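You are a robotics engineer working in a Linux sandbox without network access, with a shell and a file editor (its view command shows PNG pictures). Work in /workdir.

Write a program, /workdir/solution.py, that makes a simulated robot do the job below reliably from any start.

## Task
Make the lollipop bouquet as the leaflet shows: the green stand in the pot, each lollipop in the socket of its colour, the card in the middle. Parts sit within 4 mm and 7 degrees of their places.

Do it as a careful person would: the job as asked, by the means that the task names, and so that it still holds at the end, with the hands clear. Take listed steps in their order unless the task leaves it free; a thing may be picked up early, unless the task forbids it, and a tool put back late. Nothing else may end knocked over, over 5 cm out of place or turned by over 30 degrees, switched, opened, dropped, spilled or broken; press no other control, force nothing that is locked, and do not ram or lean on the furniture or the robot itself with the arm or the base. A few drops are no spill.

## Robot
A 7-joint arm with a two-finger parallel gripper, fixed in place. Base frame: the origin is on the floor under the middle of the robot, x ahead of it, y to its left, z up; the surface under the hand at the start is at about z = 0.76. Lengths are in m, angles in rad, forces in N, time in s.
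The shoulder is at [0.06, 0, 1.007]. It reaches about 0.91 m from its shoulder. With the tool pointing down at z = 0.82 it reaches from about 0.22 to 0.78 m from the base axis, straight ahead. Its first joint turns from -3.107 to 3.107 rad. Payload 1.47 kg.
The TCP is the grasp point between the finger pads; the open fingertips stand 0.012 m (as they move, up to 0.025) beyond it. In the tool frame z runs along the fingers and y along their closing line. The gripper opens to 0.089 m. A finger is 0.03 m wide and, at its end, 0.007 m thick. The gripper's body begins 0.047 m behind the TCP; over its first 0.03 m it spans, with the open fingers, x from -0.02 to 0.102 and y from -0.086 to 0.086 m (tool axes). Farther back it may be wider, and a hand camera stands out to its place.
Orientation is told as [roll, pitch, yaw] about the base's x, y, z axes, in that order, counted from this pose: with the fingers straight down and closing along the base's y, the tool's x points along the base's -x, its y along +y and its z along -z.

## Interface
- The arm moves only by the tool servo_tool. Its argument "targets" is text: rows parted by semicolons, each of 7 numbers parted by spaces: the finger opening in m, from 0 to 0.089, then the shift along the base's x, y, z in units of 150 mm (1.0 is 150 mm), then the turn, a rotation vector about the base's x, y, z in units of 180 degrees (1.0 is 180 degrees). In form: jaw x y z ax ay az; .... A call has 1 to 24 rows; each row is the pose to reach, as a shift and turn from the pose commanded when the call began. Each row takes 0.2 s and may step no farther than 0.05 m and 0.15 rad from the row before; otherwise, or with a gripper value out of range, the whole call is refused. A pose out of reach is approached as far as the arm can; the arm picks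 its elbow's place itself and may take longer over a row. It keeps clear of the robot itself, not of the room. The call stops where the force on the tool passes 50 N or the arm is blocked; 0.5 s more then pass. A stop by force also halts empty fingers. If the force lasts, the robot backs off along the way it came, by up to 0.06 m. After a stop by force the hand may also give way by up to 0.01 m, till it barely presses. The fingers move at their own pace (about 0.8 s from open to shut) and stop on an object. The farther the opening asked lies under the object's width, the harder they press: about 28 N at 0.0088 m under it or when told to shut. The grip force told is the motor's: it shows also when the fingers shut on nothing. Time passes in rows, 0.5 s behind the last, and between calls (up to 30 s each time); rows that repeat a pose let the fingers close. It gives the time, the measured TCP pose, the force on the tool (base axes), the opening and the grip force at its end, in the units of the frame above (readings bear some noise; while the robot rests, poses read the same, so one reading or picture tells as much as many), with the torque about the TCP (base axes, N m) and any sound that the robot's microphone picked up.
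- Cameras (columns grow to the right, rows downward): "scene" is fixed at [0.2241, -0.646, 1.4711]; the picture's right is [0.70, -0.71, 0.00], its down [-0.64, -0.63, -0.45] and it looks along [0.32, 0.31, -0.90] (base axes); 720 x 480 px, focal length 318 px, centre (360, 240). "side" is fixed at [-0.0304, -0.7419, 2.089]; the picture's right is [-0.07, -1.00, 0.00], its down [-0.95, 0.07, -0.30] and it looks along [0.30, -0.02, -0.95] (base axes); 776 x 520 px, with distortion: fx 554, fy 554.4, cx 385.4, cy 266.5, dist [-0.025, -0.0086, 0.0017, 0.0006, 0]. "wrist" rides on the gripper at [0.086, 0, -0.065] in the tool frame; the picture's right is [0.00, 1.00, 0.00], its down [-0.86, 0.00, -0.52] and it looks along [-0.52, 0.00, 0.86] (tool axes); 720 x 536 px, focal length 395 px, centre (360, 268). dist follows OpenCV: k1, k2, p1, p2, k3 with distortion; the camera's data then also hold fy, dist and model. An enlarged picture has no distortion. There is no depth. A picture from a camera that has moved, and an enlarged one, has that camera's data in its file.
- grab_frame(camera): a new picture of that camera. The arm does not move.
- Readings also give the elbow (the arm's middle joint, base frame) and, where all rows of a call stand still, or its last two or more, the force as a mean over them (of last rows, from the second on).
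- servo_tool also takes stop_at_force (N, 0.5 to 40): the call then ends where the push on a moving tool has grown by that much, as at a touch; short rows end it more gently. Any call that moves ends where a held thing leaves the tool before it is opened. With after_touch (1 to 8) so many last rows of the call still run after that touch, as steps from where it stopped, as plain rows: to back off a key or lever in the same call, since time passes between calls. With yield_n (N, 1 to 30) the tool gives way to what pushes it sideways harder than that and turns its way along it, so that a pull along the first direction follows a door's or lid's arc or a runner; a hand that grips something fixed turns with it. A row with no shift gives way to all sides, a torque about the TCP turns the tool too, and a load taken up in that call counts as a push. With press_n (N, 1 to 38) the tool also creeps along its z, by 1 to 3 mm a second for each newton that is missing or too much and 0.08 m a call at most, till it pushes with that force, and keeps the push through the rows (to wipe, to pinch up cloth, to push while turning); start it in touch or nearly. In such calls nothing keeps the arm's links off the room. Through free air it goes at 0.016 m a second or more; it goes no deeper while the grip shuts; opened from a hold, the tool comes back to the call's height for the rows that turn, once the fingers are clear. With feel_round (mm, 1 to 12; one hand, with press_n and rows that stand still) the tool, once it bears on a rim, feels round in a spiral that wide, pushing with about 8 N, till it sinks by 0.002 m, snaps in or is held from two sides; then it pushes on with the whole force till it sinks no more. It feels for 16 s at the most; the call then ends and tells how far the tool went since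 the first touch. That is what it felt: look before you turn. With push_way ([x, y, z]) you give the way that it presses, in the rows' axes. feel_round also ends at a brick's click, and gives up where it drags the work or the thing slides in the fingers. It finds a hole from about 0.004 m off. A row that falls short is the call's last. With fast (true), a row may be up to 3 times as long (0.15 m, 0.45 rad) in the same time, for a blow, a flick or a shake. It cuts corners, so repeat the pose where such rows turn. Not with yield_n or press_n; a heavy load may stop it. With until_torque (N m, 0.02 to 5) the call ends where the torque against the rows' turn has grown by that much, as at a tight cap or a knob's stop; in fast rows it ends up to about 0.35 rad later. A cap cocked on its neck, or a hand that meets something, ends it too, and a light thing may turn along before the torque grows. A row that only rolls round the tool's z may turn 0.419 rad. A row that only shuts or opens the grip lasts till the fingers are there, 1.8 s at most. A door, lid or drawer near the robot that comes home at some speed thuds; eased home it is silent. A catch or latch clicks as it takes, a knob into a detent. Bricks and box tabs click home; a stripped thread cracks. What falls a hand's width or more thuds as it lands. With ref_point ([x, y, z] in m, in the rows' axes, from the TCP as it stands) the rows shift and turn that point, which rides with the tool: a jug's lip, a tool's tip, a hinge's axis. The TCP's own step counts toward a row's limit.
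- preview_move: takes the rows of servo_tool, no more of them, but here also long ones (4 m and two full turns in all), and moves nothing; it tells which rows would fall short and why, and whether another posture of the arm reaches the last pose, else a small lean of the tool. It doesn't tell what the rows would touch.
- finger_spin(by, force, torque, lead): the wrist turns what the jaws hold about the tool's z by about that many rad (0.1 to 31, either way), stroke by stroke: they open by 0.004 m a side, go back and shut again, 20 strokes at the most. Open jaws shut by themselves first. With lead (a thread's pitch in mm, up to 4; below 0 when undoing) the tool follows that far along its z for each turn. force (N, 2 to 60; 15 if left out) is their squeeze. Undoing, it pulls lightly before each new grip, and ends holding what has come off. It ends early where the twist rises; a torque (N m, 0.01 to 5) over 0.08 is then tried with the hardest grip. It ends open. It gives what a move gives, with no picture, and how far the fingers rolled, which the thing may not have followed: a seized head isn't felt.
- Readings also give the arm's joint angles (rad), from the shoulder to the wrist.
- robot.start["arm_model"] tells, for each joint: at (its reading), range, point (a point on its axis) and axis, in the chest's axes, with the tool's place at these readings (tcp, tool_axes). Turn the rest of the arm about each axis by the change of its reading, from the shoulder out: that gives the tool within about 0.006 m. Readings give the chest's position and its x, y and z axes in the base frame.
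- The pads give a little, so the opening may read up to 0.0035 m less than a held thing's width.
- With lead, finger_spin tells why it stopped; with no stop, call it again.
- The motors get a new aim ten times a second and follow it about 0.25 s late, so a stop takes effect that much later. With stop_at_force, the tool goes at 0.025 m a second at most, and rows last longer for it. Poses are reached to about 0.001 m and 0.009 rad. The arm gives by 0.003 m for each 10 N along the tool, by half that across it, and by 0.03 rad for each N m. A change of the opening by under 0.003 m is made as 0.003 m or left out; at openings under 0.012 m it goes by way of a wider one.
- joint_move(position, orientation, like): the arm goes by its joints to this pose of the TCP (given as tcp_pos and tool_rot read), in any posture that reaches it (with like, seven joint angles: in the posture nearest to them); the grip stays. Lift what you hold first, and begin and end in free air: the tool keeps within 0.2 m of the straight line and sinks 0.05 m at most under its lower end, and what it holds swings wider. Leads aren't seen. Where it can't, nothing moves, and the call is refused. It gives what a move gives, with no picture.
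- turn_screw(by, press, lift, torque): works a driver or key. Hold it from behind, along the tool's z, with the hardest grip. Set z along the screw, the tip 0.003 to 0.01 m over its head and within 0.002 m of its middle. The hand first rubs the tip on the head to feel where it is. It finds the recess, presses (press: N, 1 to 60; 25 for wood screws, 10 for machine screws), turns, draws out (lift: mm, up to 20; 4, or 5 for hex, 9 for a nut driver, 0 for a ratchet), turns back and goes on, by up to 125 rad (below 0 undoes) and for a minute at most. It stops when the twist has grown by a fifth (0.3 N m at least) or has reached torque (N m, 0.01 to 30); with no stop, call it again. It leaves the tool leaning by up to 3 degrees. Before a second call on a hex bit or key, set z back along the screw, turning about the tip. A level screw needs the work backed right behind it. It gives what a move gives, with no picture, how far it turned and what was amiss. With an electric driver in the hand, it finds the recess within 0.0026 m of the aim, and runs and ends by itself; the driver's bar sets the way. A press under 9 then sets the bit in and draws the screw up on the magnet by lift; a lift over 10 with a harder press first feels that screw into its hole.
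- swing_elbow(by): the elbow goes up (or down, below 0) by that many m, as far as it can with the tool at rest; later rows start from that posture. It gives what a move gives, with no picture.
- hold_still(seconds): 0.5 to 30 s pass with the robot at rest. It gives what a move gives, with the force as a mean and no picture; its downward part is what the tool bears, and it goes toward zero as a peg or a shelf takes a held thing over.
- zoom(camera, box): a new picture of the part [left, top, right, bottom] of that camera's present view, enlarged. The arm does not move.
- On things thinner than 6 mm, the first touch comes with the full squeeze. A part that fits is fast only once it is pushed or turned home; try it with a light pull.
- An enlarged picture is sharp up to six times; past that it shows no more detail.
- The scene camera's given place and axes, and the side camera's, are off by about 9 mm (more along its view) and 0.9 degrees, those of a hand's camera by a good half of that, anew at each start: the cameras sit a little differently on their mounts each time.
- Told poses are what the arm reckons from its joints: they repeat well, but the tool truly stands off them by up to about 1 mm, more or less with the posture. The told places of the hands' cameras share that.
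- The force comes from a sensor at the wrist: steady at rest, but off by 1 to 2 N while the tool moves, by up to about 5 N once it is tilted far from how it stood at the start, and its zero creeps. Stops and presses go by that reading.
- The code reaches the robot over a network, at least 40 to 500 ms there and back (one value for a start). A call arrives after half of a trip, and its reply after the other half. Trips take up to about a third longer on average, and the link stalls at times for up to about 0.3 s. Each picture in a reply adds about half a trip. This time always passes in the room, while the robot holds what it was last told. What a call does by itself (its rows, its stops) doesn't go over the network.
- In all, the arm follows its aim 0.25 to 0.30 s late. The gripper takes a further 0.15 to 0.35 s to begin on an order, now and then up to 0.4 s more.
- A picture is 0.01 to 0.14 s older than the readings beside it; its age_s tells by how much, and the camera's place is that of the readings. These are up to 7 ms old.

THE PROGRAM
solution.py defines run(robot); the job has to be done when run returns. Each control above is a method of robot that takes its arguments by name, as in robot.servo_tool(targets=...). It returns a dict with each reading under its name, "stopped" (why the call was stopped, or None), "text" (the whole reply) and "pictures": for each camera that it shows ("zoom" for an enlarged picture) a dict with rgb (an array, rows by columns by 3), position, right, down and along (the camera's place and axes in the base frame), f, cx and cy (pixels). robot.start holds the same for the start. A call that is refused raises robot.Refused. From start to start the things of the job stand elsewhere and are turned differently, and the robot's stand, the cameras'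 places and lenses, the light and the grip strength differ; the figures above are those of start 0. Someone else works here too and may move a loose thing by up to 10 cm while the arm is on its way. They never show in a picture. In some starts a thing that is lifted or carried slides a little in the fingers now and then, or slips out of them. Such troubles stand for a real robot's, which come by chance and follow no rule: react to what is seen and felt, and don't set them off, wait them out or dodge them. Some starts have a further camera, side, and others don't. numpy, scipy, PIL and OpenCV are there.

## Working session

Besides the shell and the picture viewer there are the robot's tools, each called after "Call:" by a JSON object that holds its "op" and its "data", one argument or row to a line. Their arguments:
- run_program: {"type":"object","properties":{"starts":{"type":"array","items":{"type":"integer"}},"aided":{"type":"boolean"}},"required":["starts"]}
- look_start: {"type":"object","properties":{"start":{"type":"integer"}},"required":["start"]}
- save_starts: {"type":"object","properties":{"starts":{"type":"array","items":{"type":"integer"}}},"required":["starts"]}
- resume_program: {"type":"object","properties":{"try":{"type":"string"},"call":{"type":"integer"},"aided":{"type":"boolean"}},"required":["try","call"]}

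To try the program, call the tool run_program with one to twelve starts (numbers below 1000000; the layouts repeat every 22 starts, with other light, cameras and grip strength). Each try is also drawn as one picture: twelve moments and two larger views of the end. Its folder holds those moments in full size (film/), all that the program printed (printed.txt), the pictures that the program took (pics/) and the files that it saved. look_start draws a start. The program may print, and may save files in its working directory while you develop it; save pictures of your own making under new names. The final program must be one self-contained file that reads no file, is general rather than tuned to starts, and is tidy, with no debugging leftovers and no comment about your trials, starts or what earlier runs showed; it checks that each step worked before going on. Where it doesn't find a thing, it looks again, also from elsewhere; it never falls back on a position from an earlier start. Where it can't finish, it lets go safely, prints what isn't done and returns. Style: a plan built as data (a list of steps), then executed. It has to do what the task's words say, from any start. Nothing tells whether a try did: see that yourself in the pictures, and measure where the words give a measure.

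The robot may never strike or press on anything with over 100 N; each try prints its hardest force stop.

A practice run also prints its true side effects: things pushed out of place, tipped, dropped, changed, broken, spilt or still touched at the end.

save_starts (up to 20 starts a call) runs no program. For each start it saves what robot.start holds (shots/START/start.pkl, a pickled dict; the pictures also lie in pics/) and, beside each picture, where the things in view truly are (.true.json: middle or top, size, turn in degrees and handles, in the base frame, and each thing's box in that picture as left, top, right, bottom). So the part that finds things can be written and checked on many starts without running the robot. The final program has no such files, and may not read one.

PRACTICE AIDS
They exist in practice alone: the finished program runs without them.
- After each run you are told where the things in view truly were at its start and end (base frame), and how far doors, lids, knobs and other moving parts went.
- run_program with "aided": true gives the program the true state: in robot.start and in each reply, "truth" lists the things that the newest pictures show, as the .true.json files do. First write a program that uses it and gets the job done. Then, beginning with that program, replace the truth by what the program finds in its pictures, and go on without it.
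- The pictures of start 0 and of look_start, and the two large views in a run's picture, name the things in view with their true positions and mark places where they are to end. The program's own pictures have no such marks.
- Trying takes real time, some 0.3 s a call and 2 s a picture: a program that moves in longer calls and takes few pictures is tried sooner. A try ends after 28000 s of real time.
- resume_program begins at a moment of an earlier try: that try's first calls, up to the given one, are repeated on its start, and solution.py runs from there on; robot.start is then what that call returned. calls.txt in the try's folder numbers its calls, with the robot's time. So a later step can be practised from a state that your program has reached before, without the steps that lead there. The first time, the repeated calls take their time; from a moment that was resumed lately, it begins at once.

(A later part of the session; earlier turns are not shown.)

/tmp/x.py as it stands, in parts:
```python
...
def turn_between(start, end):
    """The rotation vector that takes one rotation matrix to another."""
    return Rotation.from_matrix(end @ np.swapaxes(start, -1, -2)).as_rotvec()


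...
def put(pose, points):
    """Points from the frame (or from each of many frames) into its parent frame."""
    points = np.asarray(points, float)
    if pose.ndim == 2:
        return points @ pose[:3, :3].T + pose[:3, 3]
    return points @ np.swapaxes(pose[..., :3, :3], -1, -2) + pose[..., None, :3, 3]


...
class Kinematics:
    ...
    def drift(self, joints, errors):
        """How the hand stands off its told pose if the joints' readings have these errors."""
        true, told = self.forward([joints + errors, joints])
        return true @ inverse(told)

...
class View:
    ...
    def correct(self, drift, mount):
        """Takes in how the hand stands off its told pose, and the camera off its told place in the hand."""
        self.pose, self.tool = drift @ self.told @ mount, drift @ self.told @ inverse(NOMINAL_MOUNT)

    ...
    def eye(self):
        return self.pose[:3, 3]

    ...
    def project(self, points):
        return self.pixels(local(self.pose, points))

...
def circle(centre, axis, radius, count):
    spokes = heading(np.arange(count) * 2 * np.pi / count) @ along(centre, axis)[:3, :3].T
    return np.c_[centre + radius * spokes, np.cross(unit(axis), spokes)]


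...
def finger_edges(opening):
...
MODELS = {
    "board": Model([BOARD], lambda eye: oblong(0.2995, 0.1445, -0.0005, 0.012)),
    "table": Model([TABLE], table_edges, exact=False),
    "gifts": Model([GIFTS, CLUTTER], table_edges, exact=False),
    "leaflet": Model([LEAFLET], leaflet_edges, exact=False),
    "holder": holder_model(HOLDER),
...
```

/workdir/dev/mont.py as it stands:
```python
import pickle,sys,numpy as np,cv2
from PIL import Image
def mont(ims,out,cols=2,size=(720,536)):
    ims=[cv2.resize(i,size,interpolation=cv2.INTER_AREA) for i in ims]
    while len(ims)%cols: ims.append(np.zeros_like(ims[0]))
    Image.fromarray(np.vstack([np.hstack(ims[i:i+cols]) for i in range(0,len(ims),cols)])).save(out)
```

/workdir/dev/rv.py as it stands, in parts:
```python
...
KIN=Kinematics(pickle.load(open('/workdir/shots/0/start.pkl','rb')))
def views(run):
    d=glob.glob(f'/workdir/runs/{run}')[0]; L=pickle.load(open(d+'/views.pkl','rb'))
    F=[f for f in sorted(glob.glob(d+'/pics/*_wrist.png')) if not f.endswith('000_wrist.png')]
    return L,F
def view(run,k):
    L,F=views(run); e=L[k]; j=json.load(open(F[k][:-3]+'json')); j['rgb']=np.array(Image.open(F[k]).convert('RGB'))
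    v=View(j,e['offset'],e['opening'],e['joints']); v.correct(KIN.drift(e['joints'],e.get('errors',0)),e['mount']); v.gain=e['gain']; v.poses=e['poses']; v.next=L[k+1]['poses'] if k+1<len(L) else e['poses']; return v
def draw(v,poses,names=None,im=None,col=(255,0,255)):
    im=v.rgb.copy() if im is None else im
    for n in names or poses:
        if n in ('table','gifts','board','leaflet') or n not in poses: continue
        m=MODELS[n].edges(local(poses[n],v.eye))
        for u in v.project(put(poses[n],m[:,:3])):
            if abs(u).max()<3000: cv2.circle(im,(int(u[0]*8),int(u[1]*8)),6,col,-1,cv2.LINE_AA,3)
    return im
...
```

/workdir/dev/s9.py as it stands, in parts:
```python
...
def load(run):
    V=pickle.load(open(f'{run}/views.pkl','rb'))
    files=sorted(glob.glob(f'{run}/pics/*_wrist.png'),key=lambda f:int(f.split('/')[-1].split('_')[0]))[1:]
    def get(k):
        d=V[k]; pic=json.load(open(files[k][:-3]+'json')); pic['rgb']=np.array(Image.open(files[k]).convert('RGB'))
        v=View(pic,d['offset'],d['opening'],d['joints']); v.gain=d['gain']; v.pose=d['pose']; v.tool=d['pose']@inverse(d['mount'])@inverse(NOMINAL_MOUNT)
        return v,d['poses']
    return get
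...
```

View /workdir/runs/041_start231/film.png

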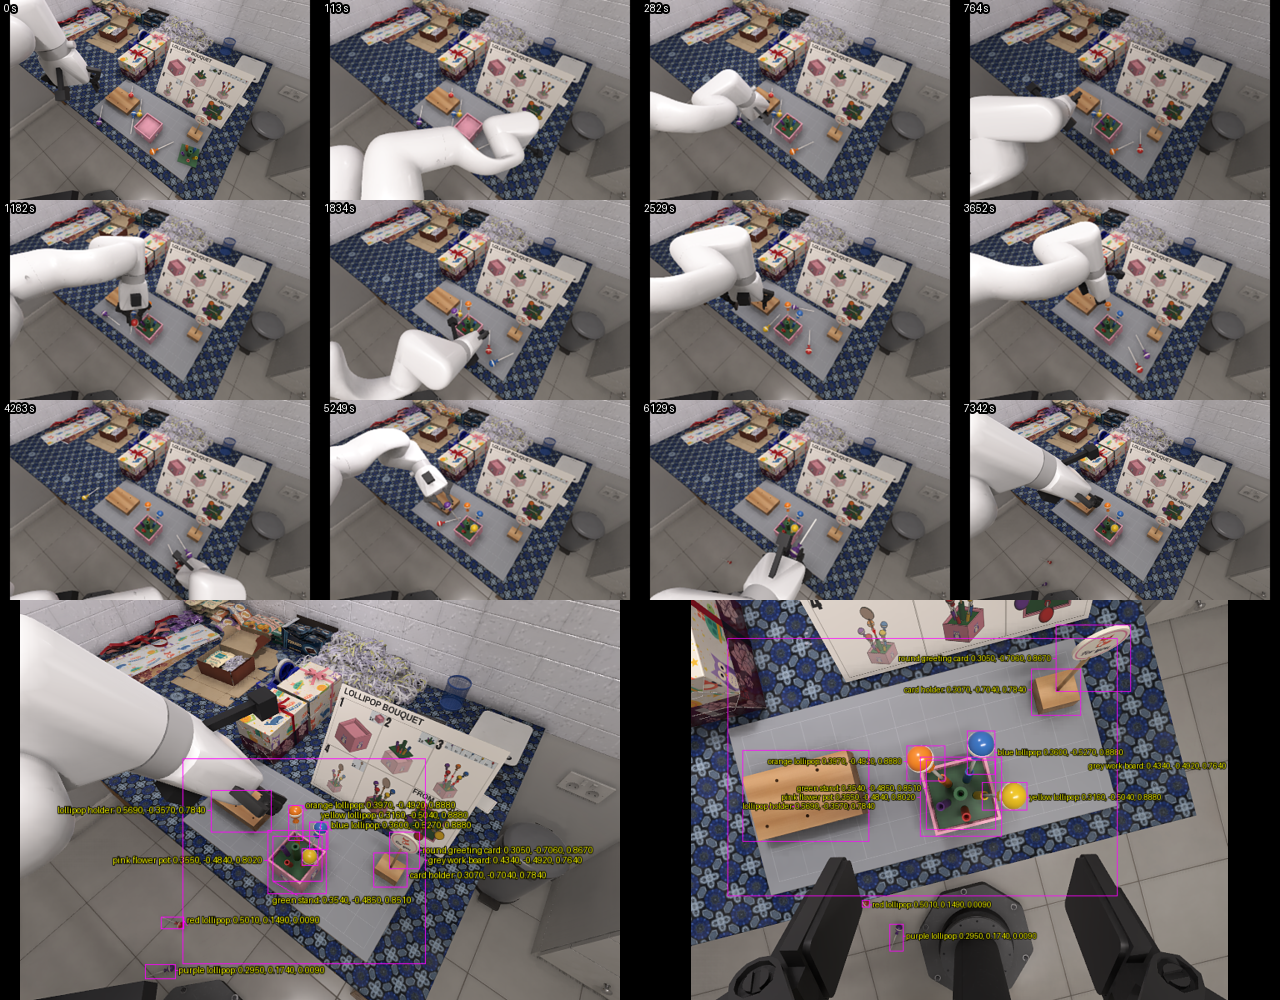

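```bash
cd /workdir; grep -H calibrated runs/04[01]*/log.txt runs/039*/log.txt | cut -c1-200; echo; grep -v "^    \.\|^jump\|^route" runs/041_start231/log.txt | head -70 | cut -c1-200
```

```text
runs/040_start220/log.txt:calibrated 0.89 [ 0.  -1.2 -1.9  2.   0.3 -0.2  0. ] 6
runs/040_start221/log.txt:calibrated 0.93 [ 0.  -1.4  0.4  1.7 -0.5 -0.2  0. ] 6
runs/040_start222/log.txt:calibrated 0.88 [ 0.  -1.  -0.2  0.6 -0.9 -0.3  0. ] 6
runs/040_start223/log.txt:calibrated 0.91 [ 0.  -1.  -0.9 -1.   2.4 -0.3  0. ] 6
runs/040_start235/log.txt:calibrated 0.93 [ 0.   0.7 -1.1  0.1 -1.1 -0.1  0. ] 6
runs/040_start238/log.txt:calibrated 0.87 [ 0.   0.4 -2.7 -0.4  0.1  0.   0. ] 6
runs/040_start239/log.txt:calibrated 0.92 [ 0.   1.  -0.1 -0.5 -1.  -0.2  0. ] 6
runs/041_start224/log.txt:calibrated 0.89 [ 0.  -0.3 -0.9  1.   0.5 -0.7  0. ] 6
runs/041_start225/log.txt:calibrated 0.87 [ 0.  -1.1  0.5  0.5  0.9  0.5  0. ] 6
runs/041_start226/log.txt:calibrated 0.91 [ 0.  -1.8  0.4  2.2  0.8 -1.4  0. ] 6
runs/041_start227/log.txt:calibrated 0.88 [ 0.  -2.6 -0.5  4.6  0.2 -0.6  0. ] 6
runs/041_start228/log.txt:calibrated 0.9 [ 0.   0.4 -1.   0.7 -0.2 -0.3  0. ] 6
runs/041_start229/log.txt:calibrated 0.92 [ 0.  -0.4  0.9  0.7 -0.5 -0.5  0. ] 6
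runs/041_start230/log.txt:calibrated 0.9 [ 0.  -0.2 -0.7  0.   0.7  0.6  0. ] 6
runs/041_start231/log.txt:calibrated 0.72 [ 0.   0.6  1.8  4.6  1.4 -5.1  0. ] 6
runs/039_start166/log.txt:calibrated 0.77 [ 0.  -3.2  3.2  3.2 -0.3 -0.1  0. ] 6
runs/039_start167/log.txt:calibrated 0.87 [ 0.  -1.   3.3 -0.5  0.3  0.2  0. ] 6
runs/039_start168/log.txt:calibrated 0.93 [ 0.  -1.7 -1.1  1.1  0.3 -0.5  0. ] 6
runs/039_start170/log.txt:calibrated 0.87 [ 0.  -0.3 -1.4  0.9  0.5  0.1  0. ] 6
runs/039_start171/log.txt:calibrated 0.78 [ 0.  -0.8 -3.1  1.9 -0.8 -0.5  0. ] 6
runs/039_start174/log.txt:calibrated 0.89 [ 0.   3.8 -1.8 -3.9 -1.2  3.2  0. ] 6
runs/039_start175/log.txt:calibrated 0.91 [ 0.  -1.1  0.1  0.1 -0.6 -0.3  0. ] 6
runs/039_start188/log.txt:calibrated 0.81 [ 0.  -2.4  1.2 -0.7 -0.4  0.7  0. ] 6

  picture 0
  picture 1
  picture 2
  picture 3
  picture 4
  picture 5
calibrated 0.72 [ 0.   0.6  1.8  4.6  1.4 -5.1  0. ] 6
  find holder 0.6 453 0.93
  find holder 0.33 502 0.68
  find holder 0.43 423 1.0
found holder [-190.4    1.5    1. ]
  find card holder 0.61 105 1.0
  find card holder 0.25 126 1.0
  find card holder 0.31 88 0.62
found card holder [236.1  61.3   0.4]
  find pot 0.55 784 1.0
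  find pot 0.26 696 0.86
  find pot 0.17 721 1.0
found pot [ 41.3 -49.9  -0.4]
  find stand 0.16 1045 0.0
  find stand 0.18 1086 0.0
  find stand 0.18 1079 0.0
  find stand 0.18 1082 0.0
  find stand 0.19 1022 0.0
  find stand 0.58 877 0.91
  find stand 0.24 749 0.71
  find stand 0.43 591 0.63
  find stand 0.58 877 0.91
  find stand 0.58 877 0.91
  find stand 0.58 877 0.91
found stand [261.1 -38.4   0.8]
  find card 0.47 265 0.01
  find card 0.37 269 0.01
  find card 0.75 208 0.94
found card [241.7  65.2 157.9]
  find red 0.43 174 0.0
  find red 0.45 160 0.0
  guesses [0.82, 0.38, 0.34, 0.27, 0.17, 0.15, 0.06, 0.06]
  find red 0.6 620 0.94
  find red 0.44 642 0.92
  find red 0.41 555 0.91
found red [-158.6   42.8   44.5]
  find yellow 0.5 175 0.0
  find yellow 0.52 216 0.0
  guesses [0.65, 0.4, 0.21, 0.19, 0.19, 0.17, 0.08, 0.07]
  find yellow 0.58 649 0.9
  find yellow 0.39 687 0.94
  find yellow 0.44 218 0.65
found yellow [-53.4 -12.1  14.8]
  find blue 0.47 166 0.06
  find blue 0.51 156 0.02
  guesses [0.56, 0.41, 0.13, 0.12, 0.09, 0.08, 0.06, 0.06]
  find blue 0.53 512 1.0
  find blue 0.44 383 0.86
found blue [-81.1 -25.   16.2]
  find orange 0.28 161 0.21
  find orange 0.29 205 0.0
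  guesses [0.4, 0.28, 0.16, 0.15, 0.13, 0.1, 0.06, 0.05]
  find orange 0.64 292 0.88
  find orange 0.41 363 0.8
  find orange 0.4 242 0.44
  find purple 0.33 288 0.0
  find purple 0.38 270 0.0
  guesses [0.93, 0.6, 0.24, 0.19, 0.15, 0.1, 0.06, 0.06]
  find purple 0.66 513 1.0
  find purple 0.51 490 0.98
  find purple 0.49 216 0.92
found purple [-197.4 -166.     9.5]
  picture 6
  picture 7
```

```bash
cd /workdir; cat src/m6_find.py; cat src/m5_fit.py
```

```text
# ---------------------------------------------------------------- finding things

def spot_board(views, shoulder):
    """The work board's rough pose: a plain oblong within reach, in patterned blue cloth, with wood at its left end."""
    cell, cells = 0.008, 300
    steps = (np.arange(cells) - cells // 2) * cell
    plane = grid(steps, steps, [BOARD_TOP]).reshape(cells, cells, 3)
    total, weight = np.zeros((cells, cells, 2)), np.full((cells, cells, 1), 1e-3)
    for view in views:
        red, _, blue = np.moveaxis(cv2.GaussianBlur(view.smooth, (0, 0), 1.5) + 4, -1, 0)
        blueness = (blue - red) / (blue + red)
        clues = np.dstack([2 * ramp(blueness, 0.08, 0.25) - 1, ramp(-blueness, 0.12, 0.25)])
        pixels = view.project(plane)
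        shown = (view.shows(pixels) & (view.scale(plane) < 2000))[..., None]
        total += sample(clues, pixels) * shown
        weight += shown
    cloth, wood = np.moveaxis(total / weight, -1, 0).astype(np.float32)
    patch = grid(steps[105:196], steps[105:196], [0]).reshape(91, 91, 3)
    best = -1, None
    for yaw in np.radians(np.arange(0, 360, 2.0)):
        spots = patch @ spin(yaw * Z)
        beyond = (np.abs(spots[..., :2]) - BOARD.half[:2]).max(-1)
        masks = [(beyond > 0) & (beyond < 0.035), (beyond < 0) & (beyond > -0.035), beyond < 0,
                 HOLDER.gap(spots + [0.19, 0, 0.01]) < 0]
        ring, edge, inside, holder = (np.float32(mask / mask.sum()) for mask in masks)
        score = (cv2.filter2D(cloth, -1, ring - (edge + inside) / 2) + cv2.filter2D(wood, -1, holder - inside)) / 3
        score[((plane - shoulder) @ heading(yaw + np.pi / 2) < 0.25) | (norm(plane - shoulder) > 0.88)] = -1
        if score.max() > best[0]:
            best = score.max(), upright(plane.reshape(-1, 3)[score.argmax()], yaw)
    return best[1]


def calibrate(views, board, kinematics):
    """How the hand camera sits off its told place, the errors of the joints' readings, and the board's fit.

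    The fingers fix the camera's place in the hand; the board's rim, seen from many sides, fixes the rest."""
    blend = copy.copy(views[0])
    blend.smooth = np.mean([view.smooth for view in views], 0)

    def fingers(mount):
        return Sight(blend, lambda v: inverse(NOMINAL_MOUNT @ mount @ twist(v)), finger_edges(blend.opening))

    def rim(view):
        def place(v):
            camera = kinematics.drift(view.joints, errors + v[12:]) @ view.told @ mount @ twist(v)
            return inverse(camera) @ board @ twist(v[6:])
        return Sight(view, place, visible_marks(MODELS["board"], view, board))

    def refit_board(spread):
        for view in views:
            view.correct(kinematics.drift(view.joints, errors), mount)
        return fit(MODELS["board"], views, board, spread)

    mount = twist(match(lambda _: [fingers(np.eye(4))], [0.005, 0.005, 0.008, 0.005, 0.005, 0.005]).values)
    errors = np.zeros(7)
    board = refit_board([0.02, 0.02, 0, 0, 0, 0.03]).pose
    spread = np.r_[[0.001] * 3, 0.005, 0.005, 0.003, 0.002, 0.002, 0, 0, 0, 0.003, 0, [0.002] * 5, 0]
    for _ in range(3):
        values = match(lambda _: [fingers(mount), *map(rim, views)], spread).values
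        mount, board, errors = mount @ twist(values), board @ twist(values[6:]), errors + values[12:]
    return mount, errors, refit_board([0.001, 0.001, 0.001, 0, 0, 0.002])


def white_balance(views, board):
    """Gains that make the board a plain middle grey."""
    points = put(board, grid(span(-0.28, 0.28, 0.01), span(-0.13, 0.13, 0.01), [0]))
    seen = [sample(view.smooth, view.project(points))[view.shows(view.project(points))] for view in views]
    return np.float32(152 / np.median(np.vstack(seen), 0))


def tint_score(model, views, poses):
    """How well those of the model's spots that are in view show their tints, at each pose."""
    scores, weights = [], []
    for tint, spots in model.spots:
        value, count = tint_at(views, tint, put(poses, spots))
        scores.append(value.mean(-1))
        weights.append((count > 0).mean(-1))
    return np.sum(scores, 0) / np.maximum(np.sum(weights, 0), 0.3 * len(weights))


def stick_score(views, heads, ways):
    """How well a white stick shows that leaves each head each way."""
    points = heads[..., None, :] + np.linspace(0.036, STICK - 0.005, 12)[:, None] * ways[..., None, :]

    def ridge(view):
        aside = 0.005 * unit(np.cross(points - view.eye, ways[..., None, :]))
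        left, middle, right = (sample(view.whiteness, view.project(points + side * aside)) for side in (-1, 0, 1))
        return ramp((middle - np.maximum(left, right)) / (middle + 20), 0.02, 0.2) * ramp(middle, 70, 170)

    return mean_over(views, points, ridge)[0].mean(-1)


# A rough pose, how far it may be off, and how likely it is beforehand.
Guess = namedtuple("Guess", "pose spread trust", defaults=[0.88])


class Finder:
    """Finds a thing anywhere on the table in some views, given the poses of the other things known so far."""

    def __init__(self, views, poses):
        self.views, self.poses, self.others = views, poses, solids_of(poses)
        self.ground = [*solids_of(poses, FLOOR), GIFTS_CORE.at(poses["gifts"])]

    def patches(self, tint, shape, heights, yaws, count, alike=()):
        """The poses, best first, where a patch of this tint and shape stands out in the planes at these heights.

        Patches that show only on the leaflet, the gifts or the things named as alike do not count."""
        cell = 0.004
        xs, ys = np.arange(-0.66, 0.45, cell), np.arange(-0.23, 0.30, cell)
        places = put(self.poses["board"], grid(xs, ys, heights)).reshape(len(xs), len(ys), len(heights), 3)
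        reach = int(norm(shape.half[:2]) / cell) + 3
        offsets = cell * grid(*[np.arange(-reach, reach + 1)] * 2, [0]).reshape(2 * reach + 1, -1, 3)
        kernels = []
        for yaw in yaws:
            gaps = Solid(shape.kind, upright((0, 0, 0), yaw), shape.half * [1, 1, 9]).gap(offsets)
            inside, around = gaps < 0, (gaps > 0.002) & (gaps < 0.012)
            kernels.append(np.float32(inside / inside.sum() - 0.6 * around / around.sum()))

        def prominence(views):
            amount, witnesses = tint_at(views, tint, places)
            amount = np.float32(amount * (witnesses + 1) / (witnesses + 2))
            return np.array([cv2.filter2D(amount, -1, kernel).reshape(amount.shape) for kernel in kernels])

        known = solids_of(self.poses, ["gifts", "leaflet", *alike])
        scores = np.minimum(prominence(self.views), 3 * prominence([view.without(known) for view in self.views]))
        score, turn = scores.max(0), scores.argmax(0)
        for _ in range(count):
            best = np.unravel_index(score.argmax(), score.shape)
            if score[best] < 0.08:
                return
            yield upright(places[best], yaw_of(self.poses["board"]) + yaws[turn[best]])
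            score[norm((places - places[best])[..., :2]) < max(0.022, shape.half[1])] = 0

    def block(self, tint, shape, height, turn, alike=()):
        for top in self.patches(tint, shape, [height], np.arange(0, turn, np.pi / 16), 3, alike):
            yield Guess(shifted(top, -height * Z), (0.005, 0.005, 0.001, 0, 0, 0.1))

    def pot(self):
        if "stand" in self.poses:
            stand = self.poses["stand"]
            yield Guess(upright(stand[:3, 3] - POT_FLOOR * Z, yaw_of(stand)), SPREADS["pot"])
        yield from self.block("pink", POT[0], POT_RIM, np.pi / 2)

    def tumbled(self, name, place, reach, stations):
        """The pose that shows a thing's tints best, with its axis between two stations within reach of the place."""
        def poses(rows):
            axes = spin(rows[:, 3:6])
            return frame(place + rows[:, :3] - rows[:, 6:] * axes[:, :, 2], axes)

        bounds = np.transpose([(-reach, reach)] * 3 + [(-np.pi, np.pi)] * 3 + [stations])
        return poses(climb(lambda rows: tint_score(MODELS[name], self.views, poses(rows)), *bounds, 10000))[0]

    def stand(self):
        tops = list(self.patches("green", PLATE, [0.006, 0.030, 0.056], [0, 0.4, 0.8, 1.2], 3))
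        for top in tops:
            shifts = grid(*[span(-0.016, 0.016, 0.004)] * 2, [-0.006])
            poses = np.array([upright(top[:3, 3] + shift, yaw) for shift in shifts for yaw in span(0, 6.2, 0.1)])
            best = tint_score(MODELS["stand"], self.views, poses).argmax()
            yield Guess(poses[best], (0.004, 0.004, 0.005, 0.03, 0.03, 0.08))
        for top in tops:
            pose = self.tumbled("stand", top[:3, 3], 0.04, (0.0, 0.03))
            yield Guess(pose, (0.004, 0.004, 0.004, 0.08, 0.08, 0.08), 0.8)

    def card(self):
        places = []
        if "card holder" in self.poses:
            top = self.poses["card holder"] @ along((0, 0, CARD_STICK + 0.005), -Z, X)
            places.append(top @ upright((0, 0, 0), np.pi * (top[:3, 1] @ self.poses["board"][:3, 1] > 0)))
        if "stand" in self.poses:
            places += [self.poses["stand"] @ POST @ frame((depth - CARD_STICK) * Z) for depth in (POST_DEPTH, 0.035)]
        turns = [upright((0, 0, 0), yaw) for yaw in (0, 0.5, -0.5, 1, -1, 1.5)]
        for turn, place in itertools.product(turns, places):
            yield Guess(place @ turn, (0.003, 0.003, 0.004, 0.02, 0.02, 0.15), 0.98)
        alike = "holder", "card holder", *COLOURS
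        for spot in self.patches("wood", ball((0, 0, 0), 0.003), span(-0.006, 0.17, 0.008), [0], 6, alike):
            pose = self.tumbled("card", spot[:3, 3], 0.012, (DISC, CARD_STICK))
            for turn, place in itertools.product(turns, (pose, pose @ frame((DISC + CARD_STICK) * Z, spin(np.pi * Y)))):
                yield Guess(place @ turn, (0.004, 0.004, 0.004, 0.04, 0.04, 0.15), 0.8)

    def lollipop(self, colour):
        ways = heading(*grid(span(0, 6.25, 0.03), span(-1.47, 1.47, 0.07)).T)
        heights = [0.006, 0.015, 0.027, 0.045, 0.065, 0.085, 0.11, 0.135, 0.16]
        guesses = []
        for top in self.patches(colour, LOLLIPOP[0], heights, [0], 4):
            head = fit(BARE_HEAD, self.views, top, [0.003, 0.003, 0.007, 0, 0, 0], self.others).pose[:3, 3]
            some = ways[np.min([solid.gap(head + STICK * ways) for solid in self.ground], 0) > -0.02]
            if not len(some):
                continue
            score = stick_score(self.views, head, some) + 0.4 * tint_at(self.views, colour, head + 0.024 * some)[0]
            for _ in range(2):
                way = some[score.argmax()]
                guess = along(head, way, Z)
                guesses.append((score.max() * tint_score(MODELS[colour], self.views, guess), guess))
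                score[some @ way > 0.94] = 0
        log("  guesses", sorted([round(float(g[0]), 2) for g in guesses])[::-1])
        for score, guess in sorted(guesses, key=lambda guess: -guess[0])[:3]:
            if score > 0.15:
                yield Guess(guess, (0.005, 0.003, 0.003, 0.04, 0.07, 0))

    def find(self, name, likely):
        """The thing's pose, or None. Fits start at the likely poses, then wherever the views suggest it."""
        search = {"holder": self.block("wood", HOLDER, 0.030, np.pi),
                  "card holder": self.block("wood", CARD_HOLDER, 0.030, np.pi, alike=["holder"]),
                  "pot": self.pot(), "stand": self.stand(), "card": self.card()}.get(name, self.lollipop(name))
        near = [Guess(pose, SPREADS[name], 1.0) for pose in likely]
        farther = [Guess(pose, 4 * np.array(SPREADS[name]), 0.95) for pose in likely[:1]]
        model, best, least = MODELS[name], None, 0.42
        for guess in itertools.chain(near, farther, search):
            if least > 0.8 * guess.trust:
                break
            found = fit(model, self.views, guess.pose, guess.spread, self.others)
            tint = max(tint_score(model, [view], found.pose) for view in self.views)
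            merit = guess.trust * found.support * np.sqrt(min(1, found.marks / 90)) * min(1, tint / 0.5)
            log("  find", name, round(found.support, 2), found.marks, round(float(tint), 2))
            if merit > least and clearance(found.pose, beads_of(model.bulk, 0.02), self.ground)[0] > -0.006:
                best, least = found.pose, merit
            if least > 0.7:
                break
        return best


# ---------------------------------------------------------------- fitting models to the edges in pictures
# A model's edges are rows of marks: a point on an edge, then the edge's direction there.

def line(a, b, count):
    a, b = np.asarray(a, float), np.asarray(b, float)
    return np.c_[np.linspace(a, b, 2 * count + 1)[1::2], np.tile(unit(b - a), (count, 1))]


def oblong(half_x, half_y, z, step):
    corners = np.array([[1, 1, 1], [-1, 1, 1], [-1, -1, 1], [1, -1, 1], [1, 1, 1]]) * [half_x, half_y, z]
    return np.vstack([line(a, b, int(norm(b - a) / step)) for a, b in zip(corners, corners[1:])])


def circle(centre, axis, radius, count):
    spokes = heading(np.arange(count) * 2 * np.pi / count) @ along(centre, axis)[:3, :3].T
    return np.c_[centre + radius * spokes, np.cross(unit(axis), spokes)]


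def ball_outline(centre, radius, eye, count):
    sine = min(radius / norm(eye - centre), 0.9)
    return circle(centre + unit(eye - centre) * radius * sine, eye - centre, radius * np.sqrt(1 - sine ** 2), count)


def rod_outline(a, b, radius, eye, count):
    axes = along(a, b - a, eye - a + 1e-6)
    sine = min(radius / max(local(axes, eye)[0], 1e-6), 0.9)
    offsets = radius * np.array([[sine, side * np.sqrt(1 - sine ** 2), 0] for side in (1, -1)]) @ axes[:3, :3].T
    return np.vstack([line(a + offset, b + offset, count) for offset in offsets])


def twist(values):
    return frame(values[:3], spin(values[3:6]))


def edge_peaks(view, pixels, normals, reach, most):
    """Offsets and strengths (0 to 1) of the clearest edges that cross each pixel's normal."""
    offsets = np.arange(-reach - 2, reach + 2.1, 0.5)
    across = pixels[:, None] + offsets[:, None] * normals[:, None]
    beside = (normals[:, ::-1] * [1.5, -1.5])[:, None]
    profile = sum(sample(view.smooth, across + side * beside) for side in (-1, 0, 1)) / 3
    slope = norm(gaussian_filter1d(profile, 1.4, axis=1, order=1))
    contrast = (slope / (norm(profile) + 60))[:, 1:-1]
    before, here, after = slope[:, :-2], slope[:, 1:-1], slope[:, 2:]
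    strength = np.where((here > before) & (here >= after), contrast ** 2 / (contrast ** 2 + 0.012 ** 2), 0)
    exact = offsets[1:-1] + 0.25 * np.clip((before - after) / np.minimum(before - 2 * here + after, -1e-6), -1, 1)
    rank = np.argsort(-np.where(strength > 0, contrast, 0) * np.exp(-(exact / reach) ** 2), axis=1)[:, :most]
    return np.take_along_axis(exact, rank, 1), np.take_along_axis(strength, rank, 1)


class Edges:
    """The edges near a model's marks, and how the marks move toward them as the model does (taken as linear).

    Steps are changes of the model's values, counted in their spreads."""

    def __init__(self, slopes, peaks, strengths):
        self.slopes, self.peaks, self.strengths = (np.float32(np.vstack(part)) for part in (slopes, peaks, strengths))
        self.prior = np.eye(self.slopes.shape[1])

    def agreement(self, steps, width):
        misses = (np.float32(steps) @ self.slopes.T)[..., None] - self.peaks
        return self.strengths * np.exp(-0.5 * np.minimum((misses / width) ** 2, 60))

    def ranked(self, steps, width):
        merit = 60 * self.agreement(steps, width).max(-1).mean(-1) - 0.5 * (steps ** 2).sum(-1)
        return steps[np.argsort(-merit)]

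    def stiffness(self, weights):
        return (weights.sum(-1)[..., None] * self.slopes).swapaxes(-1, -2) @ self.slopes + self.prior

    def settle(self, steps, widths):
        for width in widths:
            weights = self.agreement(steps, width)
            weights /= weights.sum(-1, keepdims=True) + 0.3
            pull = (weights * self.peaks).sum(-1) @ self.slopes
            steps = np.linalg.solve(self.stiffness(weights), pull[..., None])[..., 0]
        return self.ranked(steps, widths[-1] + 0.2)

    def search(self, steps):
        """Tries steps through a few edges each, drawn at first at random, then mostly from the best steps so far."""
        chance = np.random.default_rng(0)
        anywhere = np.float64(self.strengths.ravel()) ** 2 + 1e-9
        for keep in (0, 0.6, 0.6, 0.6, 0.6):
            odds = np.float64(self.agreement(steps, 1.5).reshape(len(steps), -1)) + 1e-9
            odds = keep * odds / odds.sum(1, keepdims=True) + (1 - keep) * anywhere / anywhere.sum()
            picks = np.vstack([chance.choice(len(row), (400 // len(odds), len(self.prior)), p=row) for row in odds])
            rows = self.slopes[picks // self.peaks.shape[1]]
            pull = (self.peaks.ravel()[picks, None] * rows).sum(1)
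            tries = np.linalg.solve(rows.swapaxes(1, 2) @ rows + self.prior, pull[..., None])[..., 0]
            steps = self.settle(np.vstack([steps, self.ranked(tries, 2.0)[:12]]), (2.5, 1.5, 1.0))
            apart = np.abs((steps[:, None] - steps) @ self.slopes.T).mean(-1) > 0.7
            steps = steps[(apart | ~np.tri(len(steps), k=-1, dtype=bool)).all(1)][:8]
        return steps


Sight = namedtuple("Sight", "view place marks")
Match = namedtuple("Match", "values doubt support")


def match(sights, spread, search=True):
    """Finds the values that lay marks onto edges, how doubtful each is, and each mark's support by an edge.

    sights(values) lists views, the marks that each shows, and place(values): their frame in the camera's.
    The values lie within about their spread of zero."""
    spread = np.asarray(spread, float)
    free = np.flatnonzero(spread)
    values, doubt = np.zeros((2, len(spread)))
    for wide in (search, False, False):
        steps, parts = values[free][None] / spread[free], []
        for view, place, marks in sights(values):
            if len(marks):
                pixels = view.pixels(put(place(values), marks[:, :3]))
                tangents = unit(view.pixels(put(place(values), marks[:, :3] + 1e-4 * marks[:, 3:])) - pixels)
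                normals = tangents[:, ::-1] * [1, -1]
                moved = [view.pixels(put(place(values + 1e-3 * step), marks[:, :3])) for step in np.diag(spread)[free]]
                slopes = 1e3 * ((moved - pixels) * normals).sum(-1).T
                reach = np.clip(2.5 * np.percentile(norm(slopes), 80), 5, 80) if wide else 5
                peaks, strengths = edge_peaks(view, pixels, normals, reach, 8 if wide else 3)
                parts.append((slopes, peaks + slopes @ steps.T, strengths))
        if not parts:
            return Match(values, spread, np.zeros(1))
        edges = Edges(*zip(*parts))
        steps = edges.settle(edges.search(steps) if wide else steps, (1.5, 1.0, 0.8, 0.7, 0.7))
        values[free] = steps[0] * spread[free]
    agreement = edges.agreement(steps[0], 1.0)
    doubt[free] = np.sqrt(np.diag(np.linalg.inv(edges.stiffness(agreement)))) * spread[free]
    return Match(values, doubt, agreement.max(-1))


def visible_marks(model, view, pose, others=(), held=False):
    """The marks of a model at this pose that the view shows."""
    eye = local(pose, view.eye)
    marks = model.edges(eye)
    pixels = view.project(put(pose, marks[:, :3]))
    marks = marks[view.contains(pixels) if held else view.shows(pixels)]
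    if len(marks) and model.exact:
        marks = marks[~hidden(eye, marks[:, :3], model.bulk, -0.0004)]
    if len(marks):
        fingers = [solid.at(view.tool) for solid in finger_solids(view.opening)] if held else []
        marks = marks[~hidden(view.eye, put(pose, marks[:, :3]), [*others, *fingers], 0.0005)]
    return marks


Fit = namedtuple("Fit", "pose doubt support marks")


def fit(model, views, pose, spread, others=(), about=None, held=False, search=True):
    """The model's pose that suits the views best; the spread is of shifts and turns of a frame, by default its own."""
    about = pose if about is None else about
    offset = inverse(about) @ pose

    def sights(values):
        return [Sight(view, lambda v, seen=inverse(view.pose) @ about: seen @ twist(v) @ offset,
                      visible_marks(model, view, about @ twist(values) @ offset, others, held)) for view in views]

    values, doubt, support = match(sights, spread, search)
    return Fit(about @ twist(values) @ offset, doubt, support.mean(), len(support))


def track(model, views, pose, spread, *others, **options):
    """Like fit, but it stays near the given pose unless one farther off suits the views clearly better."""
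    near, far = (fit(model, views, pose, share * np.array(spread), *others, **options) for share in (0.4, 1.3))
    log("    track", round(near.support, 2), round(far.support, 2), near.marks, far.marks, round(norm(near.pose[:3, 3] - far.pose[:3, 3]) * 1e3, 1))
    if far.support < near.support + 0.07 or far.marks < 0.6 * near.marks:
        return near
    return fit(model, views, far.pose, 0.4 * np.array(spread), *others, **options)
```

```bash
cd /workdir; cat src/m4_view.py src/m5b_models.py; cat dev/devlog.py; cat dev/lib.py; cat dev/rv.py
```

```text
# ---------------------------------------------------------------- pictures

NOMINAL_MOUNT = along(CAMERA_AT, CAMERA_LOOKS, Y)

# Hue and its leeway in degrees, least and most saturation and least brightness, with the board balanced to plain grey.
Tint = namedtuple("Tint", "hue leeway least most darkest", defaults=[2.0, 0.11])
TINTS = {"red": Tint(1, 10, 0.45), "orange": Tint(26, 9, 0.57), "yellow": Tint(48, 10, 0.48),
         "green": Tint(132, 26, 0.20), "blue": Tint(214.5, 6, 0.47), "purple": Tint(270, 17, 0.33),
         "pink": Tint(329, 21, 0.13, 0.56), "wood": Tint(34, 12, 0.25, 0.60), "white": Tint(0, 200, -1, 0.2, 0.69)}


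class View:
    """A picture and the camera that took it."""

    def __init__(self, picture, offset=0.0, opening=None, joints=None):
        axes = np.array([picture[name] for name in ("right", "down", "along")]).T
        self.told = frame(np.array(picture["position"]) - offset, Rotation.from_matrix(axes).as_matrix())
        self.correct(np.eye(4), np.eye(4))
        self.rgb = picture["rgb"]
        self.gain = np.ones(3, np.float32)
        self.focal = picture["f"]
        self.centre = np.array([picture["cx"], picture["cy"]]) - 0.5
        self.size = np.array(self.rgb.shape[1::-1])
        self.opening, self.joints, self.load = opening, joints, NO_LOAD
        self.tints = {}

    def correct(self, drift, mount):
        """Takes in how the hand stands off its told pose, and the camera off its told place in the hand."""
        self.pose, self.tool = drift @ self.told @ mount, drift @ self.told @ inverse(NOMINAL_MOUNT)

    def in_hand(self):
        """The same view, told in the tool's frame."""
        view = copy.copy(self)
        view.pose, view.tool = inverse(self.tool) @ self.pose, np.eye(4)
        return view

    @property
    def eye(self):
        return self.pose[:3, 3]

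    @cached_property
    def smooth(self):
        return cv2.GaussianBlur(self.rgb.astype(np.float32), (0, 0), 0.8)

    @cached_property
    def whiteness(self):
        return (self.smooth * self.gain).min(-1)

    def tint(self, name):
        """How well each pixel has this tint, from 0 to 1."""
        if name not in self.tints:
            hue, saturation, value = cv2.split(cv2.cvtColor(self.smooth * self.gain / 255, cv2.COLOR_RGB2HSV))
            middle, leeway, least, most, darkest = TINTS[name]
            glare = ramp(self.smooth.max(-1), 232, 252) * (leeway < 15)
            off = np.abs((hue - middle + 180) % 360 - 180) - 5 * glare
            saturation += 0.1 * glare
            self.tints[name] = np.float32(ramp(leeway - off, -1.5, 1.5) * ramp(value - darkest, -0.03, 0.03)
                                          * ramp(np.minimum(saturation - least, most - saturation), -0.04, 0.04))
        return self.tints[name]

    def outside(self, solids):
        """1 where none of the boxes round these solids stands in the picture, else 0."""
        mask = np.ones(self.rgb.shape[:2], np.uint8)
        for solid in solids:
            seen = local(self.pose, Solid("box", solid.pose, solid.half).beads(0.08)[:, :3])
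            pixels = self.pixels(seen[seen[:, 2] > 0.01])
            if len(pixels):
                cv2.fillConvexPoly(mask, cv2.convexHull(pixels.round().astype(np.int32)), 0)
        return mask

    def without(self, solids):
        """The same view, blind where these solids stand."""
        view = copy.copy(self)
        view.smooth, view.unblocked = self.smooth, self.unblocked * cv2.erode(self.outside(solids), np.ones((9, 9)))
        return view

    @cached_property
    def unblocked(self):
        """1 where neither the fingers nor their load stand in the picture, else 0."""
        mask = self.outside([solid.at(self.tool) for solid in finger_solids(self.opening)] if self.opening else [])
        centres = put(self.tool, self.load[:, :3])
        for pixel, radius in zip(self.project(centres), (self.load[:, 3] + 0.007) * self.scale(centres)):
            if radius < 500:
                cv2.circle(mask, pixel.round().astype(int).tolist(), int(radius), 0, -1)
        return cv2.erode(mask, np.ones((7, 7))).astype(np.float32)

    def pixels(self, seen):
        """Where points of the camera's own frame lie in the picture."""
        return seen[..., :2] / np.maximum(seen[..., 2:], 1e-3) * self.focal + self.centre

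    def project(self, points):
        return self.pixels(local(self.pose, points))

    def scale(self, points):
        """Pixels for each metre at these points."""
        return self.focal / np.maximum(local(self.pose, points)[..., 2], 1e-3)

    def contains(self, pixels):
        return ((pixels > 3) & (pixels < self.size - 4)).all(-1)

    def shows(self, pixels):
        return self.contains(pixels) & (sample(self.unblocked, pixels) > 0.5)


def sample(image, pixels):
    """The image's values at these pixels, interpolated."""
    flat = np.asarray(pixels, np.float32).reshape(-1, 2)
    count = len(flat)
    flat = np.pad(flat, ((0, 256 - count % 256), (0, 0))).reshape(-1, 256, 2)
    values = cv2.remap(image, np.clip(flat, -9, 9000), None, cv2.INTER_LINEAR, borderMode=cv2.BORDER_REPLICATE)
    return values.reshape(-1, *image.shape[2:])[:count].reshape(np.shape(pixels)[:-1] + image.shape[2:])


def ramp(value, low, high):
    return np.clip((value - low) / (high - low), 0, 1)


def mean_over(views, points, value):
    """The mean of value(view) at each point over the views that show it, and how many views do."""
    total = count = 0
    for view in views:
        shown = view.shows(view.project(points))
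        total, count = total + value(view) * shown, count + shown
    return total / np.maximum(count, 1), count


def tint_at(views, tint, points):
    return mean_over(views, points, lambda view: sample(view.tint(tint), view.project(points)))


# ---------------------------------------------------------------- the edges of the things

# A thing's solids, its marks as seen from a place, spots that show it by their tints, and whether the solids are exact.
Model = namedtuple("Model", "bulk edges spots exact", defaults=[(), True])


def finger_edges(opening):
    y, z = opening / 2, fingertip(opening)
    marks = np.vstack([line((-0.015, y, z - 0.028), (-0.015, y, z - 0.006), 14),
                       line((-0.010, y, z - 0.0008), (0.010, y, z - 0.0008), 14),
                       line((0.0156, y + 0.0069, z - 0.011), (0.0156, y + 0.0069, z - 0.005), 6),
                       line((0.0148, y + 0.003, z - 0.0012), (0.0148, y + 0.006, z - 0.0012), 5)])
    return np.vstack([marks, marks * [1, -1, 1, 1, -1, 1]])


def pot_edges(eye):
    corners = [line((x, y, 0.004), (x, y, POT_RIM), 10) for x, y in grid(*[(-0.049, 0.049)] * 2)
               if (eye[0] / x > 1) != (eye[1] / y > 1)]
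    return np.vstack([oblong(0.049, 0.049, POT_RIM, 0.006), oblong(0.045, 0.045, POT_RIM, 0.008),
                      oblong(0.049, 0.049, 0, 0.008), *corners])


def stand_edges(eye):
    top = POST[:3, 3]
    marks = [oblong(0.0425, 0.0425, 0.006, 0.006), circle(top, Z, 0.009, 20), circle(top, Z, 0.0048, 12),
             rod_outline(0.02 * Z, top, 0.009, eye, 4)]
    for socket in SOCKETS.values():
        mouth, axis = socket[:3, 3], socket[:3, 2]
        marks += [circle(mouth, axis, 0.0062, 16), circle(mouth, axis, 0.0041, 10),
                  rod_outline(mouth, mouth + 0.028 * axis, 0.0062, eye, 4)]
    return np.vstack(marks)


def tip_edges(length, radius, eye):
    """The outline of a stick's rounded end."""
    marks = ball_outline((length - radius) * Z, radius, eye, 36)
    beyond = marks[:, 2] - marks[:, 2].mean()
    return marks[beyond > 0.6 * beyond.max()]


def lollipop_edges(eye):
    head = ball_outline(np.zeros(3), HEAD - 0.0001, eye, 56)
    band = np.vstack([circle(z * Z, Z, 0.0151, 28) for z in (-0.0026, 0.0027)])
    return np.vstack([head[np.abs(head[:, 2]) > 0.003], band[unit(band[:, :3]) @ unit(eye) > 0.4],
                      rod_outline(0.031 * Z, (STICK - 0.003) * Z, 0.00225, eye, 20), tip_edges(STICK, 0.00225, eye)])


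def card_edges(eye):
    face = 0.002 * np.sign(eye[1]) * Y
    rims = np.vstack([circle(face, Y, DISC, 40), circle(-face, Y, DISC, 40)])
    return np.vstack([rims[rims[:, 2] < DISC - 0.001], tip_edges(CARD_STICK, 0.0029, eye),
                      rod_outline(0.032 * Z, (CARD_STICK - 0.004) * Z, 0.0029, eye, 30)])


def table_edges(_):
    return np.vstack([line((-0.5, -0.195, -0.009), (0.43, -0.195, -0.009), 50),
                      line((0.43, -0.195, -0.009), (0.43, 0.1, -0.009), 30),
                      line((-0.375, 0.165, 0.118), (-0.235, 0.165, 0.118), 20),
                      line((-0.226, 0.170, 0.118), (-0.226, 0.220, 0.118), 10)])


def leaflet_edges(_):
    corners = put(LEAFLET_LEAN, [[-0.21, 0, 0.15], [-0.21, 0, 0.004], [0.21, 0, 0.004], [0.21, 0, 0.15]])
    return np.vstack([line(a, b, 30) for a, b in zip(corners, corners[1:])])


def holder_model(block):
    return Model([block], lambda eye: oblong(*block.half[:2], 0.030, 0.006),
                 [("wood", oblong(*0.8 * block.half[:2], 0.030, 0.01)[:, :3])])


BARE_HEAD = Model([], lambda eye: ball_outline(np.zeros(3), HEAD, eye, 36))
MODELS = {
    "board": Model([BOARD], lambda eye: oblong(0.2995, 0.1445, -0.0005, 0.012)),
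    "table": Model([TABLE], table_edges, exact=False),
    "gifts": Model([GIFTS, CLUTTER], table_edges, exact=False),
    "leaflet": Model([LEAFLET], leaflet_edges, exact=False),
    "holder": holder_model(HOLDER),
    "card holder": holder_model(CARD_HOLDER),
    "pot": Model(POT, pot_edges, [("pink", oblong(0.046, 0.046, POT_RIM - 0.002, 0.01)[:, :3])]),
    "stand": Model(STAND, stand_edges, [("green", oblong(0.037, 0.037, 0.006, 0.012)[:, :3])] + [
        (colour, put(SOCKETS[colour], np.outer([0.006, 0.011, 0.016], Z))) for colour in COLOURS]),
    "card": Model(CARD, card_edges, [("white", circle(np.zeros(3), Y, DISC - 0.002, 16)[:, :3]),
                                     ("wood", np.outer(span(0.036, 0.084, 0.006), Z)),
                                     ("wood", np.outer(span(0.090, 0.150, 0.006), Z))]),
    "bouquet": Model([cylinder(POT_RIM * Z, 0.18 * Z, 0.07)], None),
    **{colour: Model(LOLLIPOP, lollipop_edges, [(colour, grid(*[(-0.006, 0, 0.006)] * 2, (-0.007, 0.007)))])
       for colour in COLOURS}}

FLOOR = ("board", "table")
BOUQUET = ("pot", "stand", "card", *COLOURS)
THINGS = ("holder", "card holder", *BOUQUET)

# How far a thing may lie off its known pose, along and about its own axes.
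SPREADS = {**dict.fromkeys(THINGS, (0.003, 0.003, 0.001, 0, 0, 0.04)),
           "stand": (0.003, 0.003, 0.001, 0.004, 0.004, 0.04), "card": (0.002, 0.002, 0.001, 0.015, 0.015, 0.06),
           **dict.fromkeys(COLOURS, (0.0012, 0.003, 0.003, 0.04, 0.015, 0))}


def solids_of(poses, names=None, but=()):
    return [solid.at(pose) for name, pose in poses.items() if name in (names or poses) and name not in but
            for solid in MODELS[name].bulk]


import pickle, time, traceback
_VIEWS = []
def log(*a):
    with open('log.txt', 'a') as f: print(*a, file=f)
def log_view(view, bench):
    _VIEWS.append(dict(told=view.told, pose=view.pose, opening=view.opening, gain=view.gain, poses=dict(bench.poses), joints=bench.arm.joints, offset=bench.arm.offset, mount=bench.arm.mount, errors=bench.arm.errors, load=bench.arm.load))
    log('  picture', len(_VIEWS) - 1)
    pickle.dump(_VIEWS, open('views.pkl', 'wb'))
def log_seat(bench, name, berth):
    if name in bench.poses and berth.host in bench.poses:
        pose, seats = bench.poses[name], bench.poses[berth.host] @ berth.seats
        k = norm(turn_between(seats[:, :3, :3], pose[:3, :3])).argmin(); rel = inverse(seats[k]) @ pose
        log('  seat', name, ((put(rel, TIPS[name] / 2) - TIPS[name] / 2) * 1e3).round(1), np.degrees(turn_between(np.eye(3), rel[:3, :3])).round(1))
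np.set_printoptions(precision=3, suppress=True, linewidth=170)
import glob,pickle,time,sys,os,json
sys.path.insert(0,'/workdir/dev')
from mont import mont
for _f in sorted(glob.glob('/workdir/src/m*.py')): exec(compile(open(_f).read(),_f,'exec'))
np.set_printoptions(precision=4,suppress=True,linewidth=170)
VERBOSE=[0]
def log(*a):
    if VERBOSE[0]: print(*a)
import sys; sys.path.insert(0,'/workdir/dev')
from lib import *
from PIL import Image
KIN=Kinematics(pickle.load(open('/workdir/shots/0/start.pkl','rb')))
def views(run):
    d=glob.glob(f'/workdir/runs/{run}')[0]; L=pickle.load(open(d+'/views.pkl','rb'))
    F=[f for f in sorted(glob.glob(d+'/pics/*_wrist.png')) if not f.endswith('000_wrist.png')]
    return L,F
def view(run,k):
    L,F=views(run); e=L[k]; j=json.load(open(F[k][:-3]+'json')); j['rgb']=np.array(Image.open(F[k]).convert('RGB'))
    v=View(j,e['offset'],e['opening'],e['joints']); v.correct(KIN.drift(e['joints'],e.get('errors',0)),e['mount']); v.gain=e['gain']; v.poses=e['poses']; v.next=L[k+1]['poses'] if k+1<len(L) else e['poses']; return v
def draw(v,poses,names=None,im=None,col=(255,0,255)):
    im=v.rgb.copy() if im is None else im
    for n in names or poses:
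        if n in ('table','gifts','board','leaflet') or n not in poses: continue
        m=MODELS[n].edges(local(poses[n],v.eye))
        for u in v.project(put(poses[n],m[:,:3])):
            if abs(u).max()<3000: cv2.circle(im,(int(u[0]*8),int(u[1]*8)),6,col,-1,cv2.LINE_AA,3)
    return im
if __name__=='__main__':
    run=sys.argv[1]; ks=[int(a) for a in sys.argv[2:] if a.lstrip('-').isdigit()]; ov='o' in sys.argv
    ims=[]
    for k in ks:
        v=view(run,k); im=draw(v,v.poses) if ov else v.rgb.copy(); cv2.putText(im,str(k),(5,25),0,.9,(255,255,0),2); ims.append(im)
    n=len(ims); mont(ims,'/workdir/pics/a.png',1 if n==1 else 2 if n<5 else 3,(720,536) if n<5 else (480,357))
```

```bash
cd /workdir; cat > dev/c1.py <<'EOF'
import sys; sys.path.insert(0,'/workdir/dev')
from rv import *
run=sys.argv[1]
L,F=views(run)
e=L[7]; print('mount',e['mount'][:3,3]*1e3,np.degrees(turn_between(np.eye(3),e['mount'][:3,:3])))
ims=[]
for k in range(6):
    v=view(run,k); v.correct(KIN.drift(L[k]['joints'],e['errors']),e['mount'])
    im=draw(v,e['poses'],['pot','stand','holder'])
    for u in v.project(put(e['poses']['board'],MODELS['board'].edges(None)[:,:3])):
        if abs(u).max()<3000: cv2.circle(im,(int(u[0]*8),int(u[1]*8)),8,(255,255,0),-1,cv2.LINE_AA,3)
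    for u in v.project(put(v.tool,finger_edges(v.opening)[:,:3])): cv2.circle(im,(int(u[0]*8),int(u[1]*8)),8,(0,255,0),-1,cv2.LINE_AA,3)
    ims.append(im)
mont(ims[:4],'/workdir/pics/a.png',2,(720,536))
EOF
python3 dev/c1.py '041_start231'
python3 - <<'EOF'
import sys; sys.path.insert(0,'/workdir/dev')
from lib import *
for d in sorted(glob.glob('/workdir/runs/0[34][019]_*')):
    if not os.path.exists(d+'/views.pkl'): continue
    L=pickle.load(open(d+'/views.pkl','rb')); e=L[min(7,len(L)-1)]
    print(d[-12:],(e['mount'][:3,3]*1e3).round(1),np.degrees(turn_between(np.eye(3),e['mount'][:3,:3])).round(2))
EOF
```

```text
mount [ -1.0112  -0.9681 -11.2813] [-0.5739 -0.0858  0.7273]
030_start111 [-0.7  3.3  4.3] [ 0.31 -0.22  0.02]
030_start112 [-4.5  1.8 -9.3] [ 0.19 -0.33  0.14]
030_start114 [0.8 3.6 0.1] [-0.19  0.05 -0.27]
030_start117 [-4.2 -5.1  7. ] [ 0.13 -0.29 -0.31]
030_start118 [ 3.   3.  -7.6] [ 0.49 -0.22 -0.44]
030_start120 [ 2.3  2.4 -0.3] [-0.18  0.1   0.38]
030_start121 [ 1.2 -1.6  8.2] [ 0.16  0.07 -0.52]
030_start135 [ 0.8 -0.   4.9] [ 0.32 -0.06  0.25]
030_start141 [ 1.6  6.  -0.7] [-0.12 -0.01  0.28]
/030_start88 [-1.8 -1.9  3.3] [-0.08 -0.04  0.59]
/030_start93 [-1.6 -2.9 10.6] [-0.01 -0.41 -0.46]
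/030_start94 [-3.7 -4.  10.8] [-0.07 -0.14  0.51]
031_start141 [ 1.6  6.1 -1. ] [-0.08 -0.01  0.27]
039_start166 [ 2.3  0.9 -0.4] [0.32 0.21 0.42]
039_start167 [-0.6 -2.6  9.8] [-0.09 -0.37  0.15]
039_start168 [-2.6 -3.3  2.3] [-0.2   0.26  0.08]
039_start170 [-4.1  1.3 -1.9] [ 0.04  0.17 -0.23]
039_start171 [-5.   1.9 -6.8] [ 0.46  0.58 -0.04]
039_start174 [ 0.1  0.6 -5. ] [ 0.11 -0.41  0.01]
039_start175 [-0.  -1.1  8.8] [ 0.5  -0.17  0.14]
039_start188 [ 1.5  2.1 -8.3] [-0.37 -0.24  0.  ]
040_start220 [-4.9 -2.2  4.4] [-0.45  0.38 -0.16]
040_start221 [ 1.3 -0.7  3.2] [ 0.34 -0.46  0.44]
040_start222 [  1.4  -0.5 -11.3] [ 0.21 -0.22 -0.35]
040_start223 [0.5 3.9 0.6] [ 0.16 -0.1   0.31]
040_start235 [ 0.  -5.  -5.2] [0.7  0.28 0.28]
040_start238 [-2.4  0.8  8.4] [-0.35 -0.54 -0.35]
040_start239 [ -5.7  -1.8 -10. ] [-0.16  0.42 -0.44]
041_start224 [-9.9 -0.7 -7.2] [-0.2   0.5  -0.45]
041_start225 [4.6 2.3 3.7] [-0.15  0.17 -0.23]
041_start226 [4.5 1.2 2.1] [0.14 0.18 0.56]
041_start227 [ 3.  -2.7 11.9] [-0.13 -0.24 -0.17]
041_start228 [-2.3 -2.1  0.9] [ 0.27 -0.11  0.08]
041_start229 [ 2.7 -1.7 -2.1] [-0.01  0.47  0.39]
041_start230 [-0.2  2.1 -6.9] [ 0.22  0.02 -0.12]
041_start231 [ -1.   -1.  -11.3] [-0.57 -0.09  0.73]
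```

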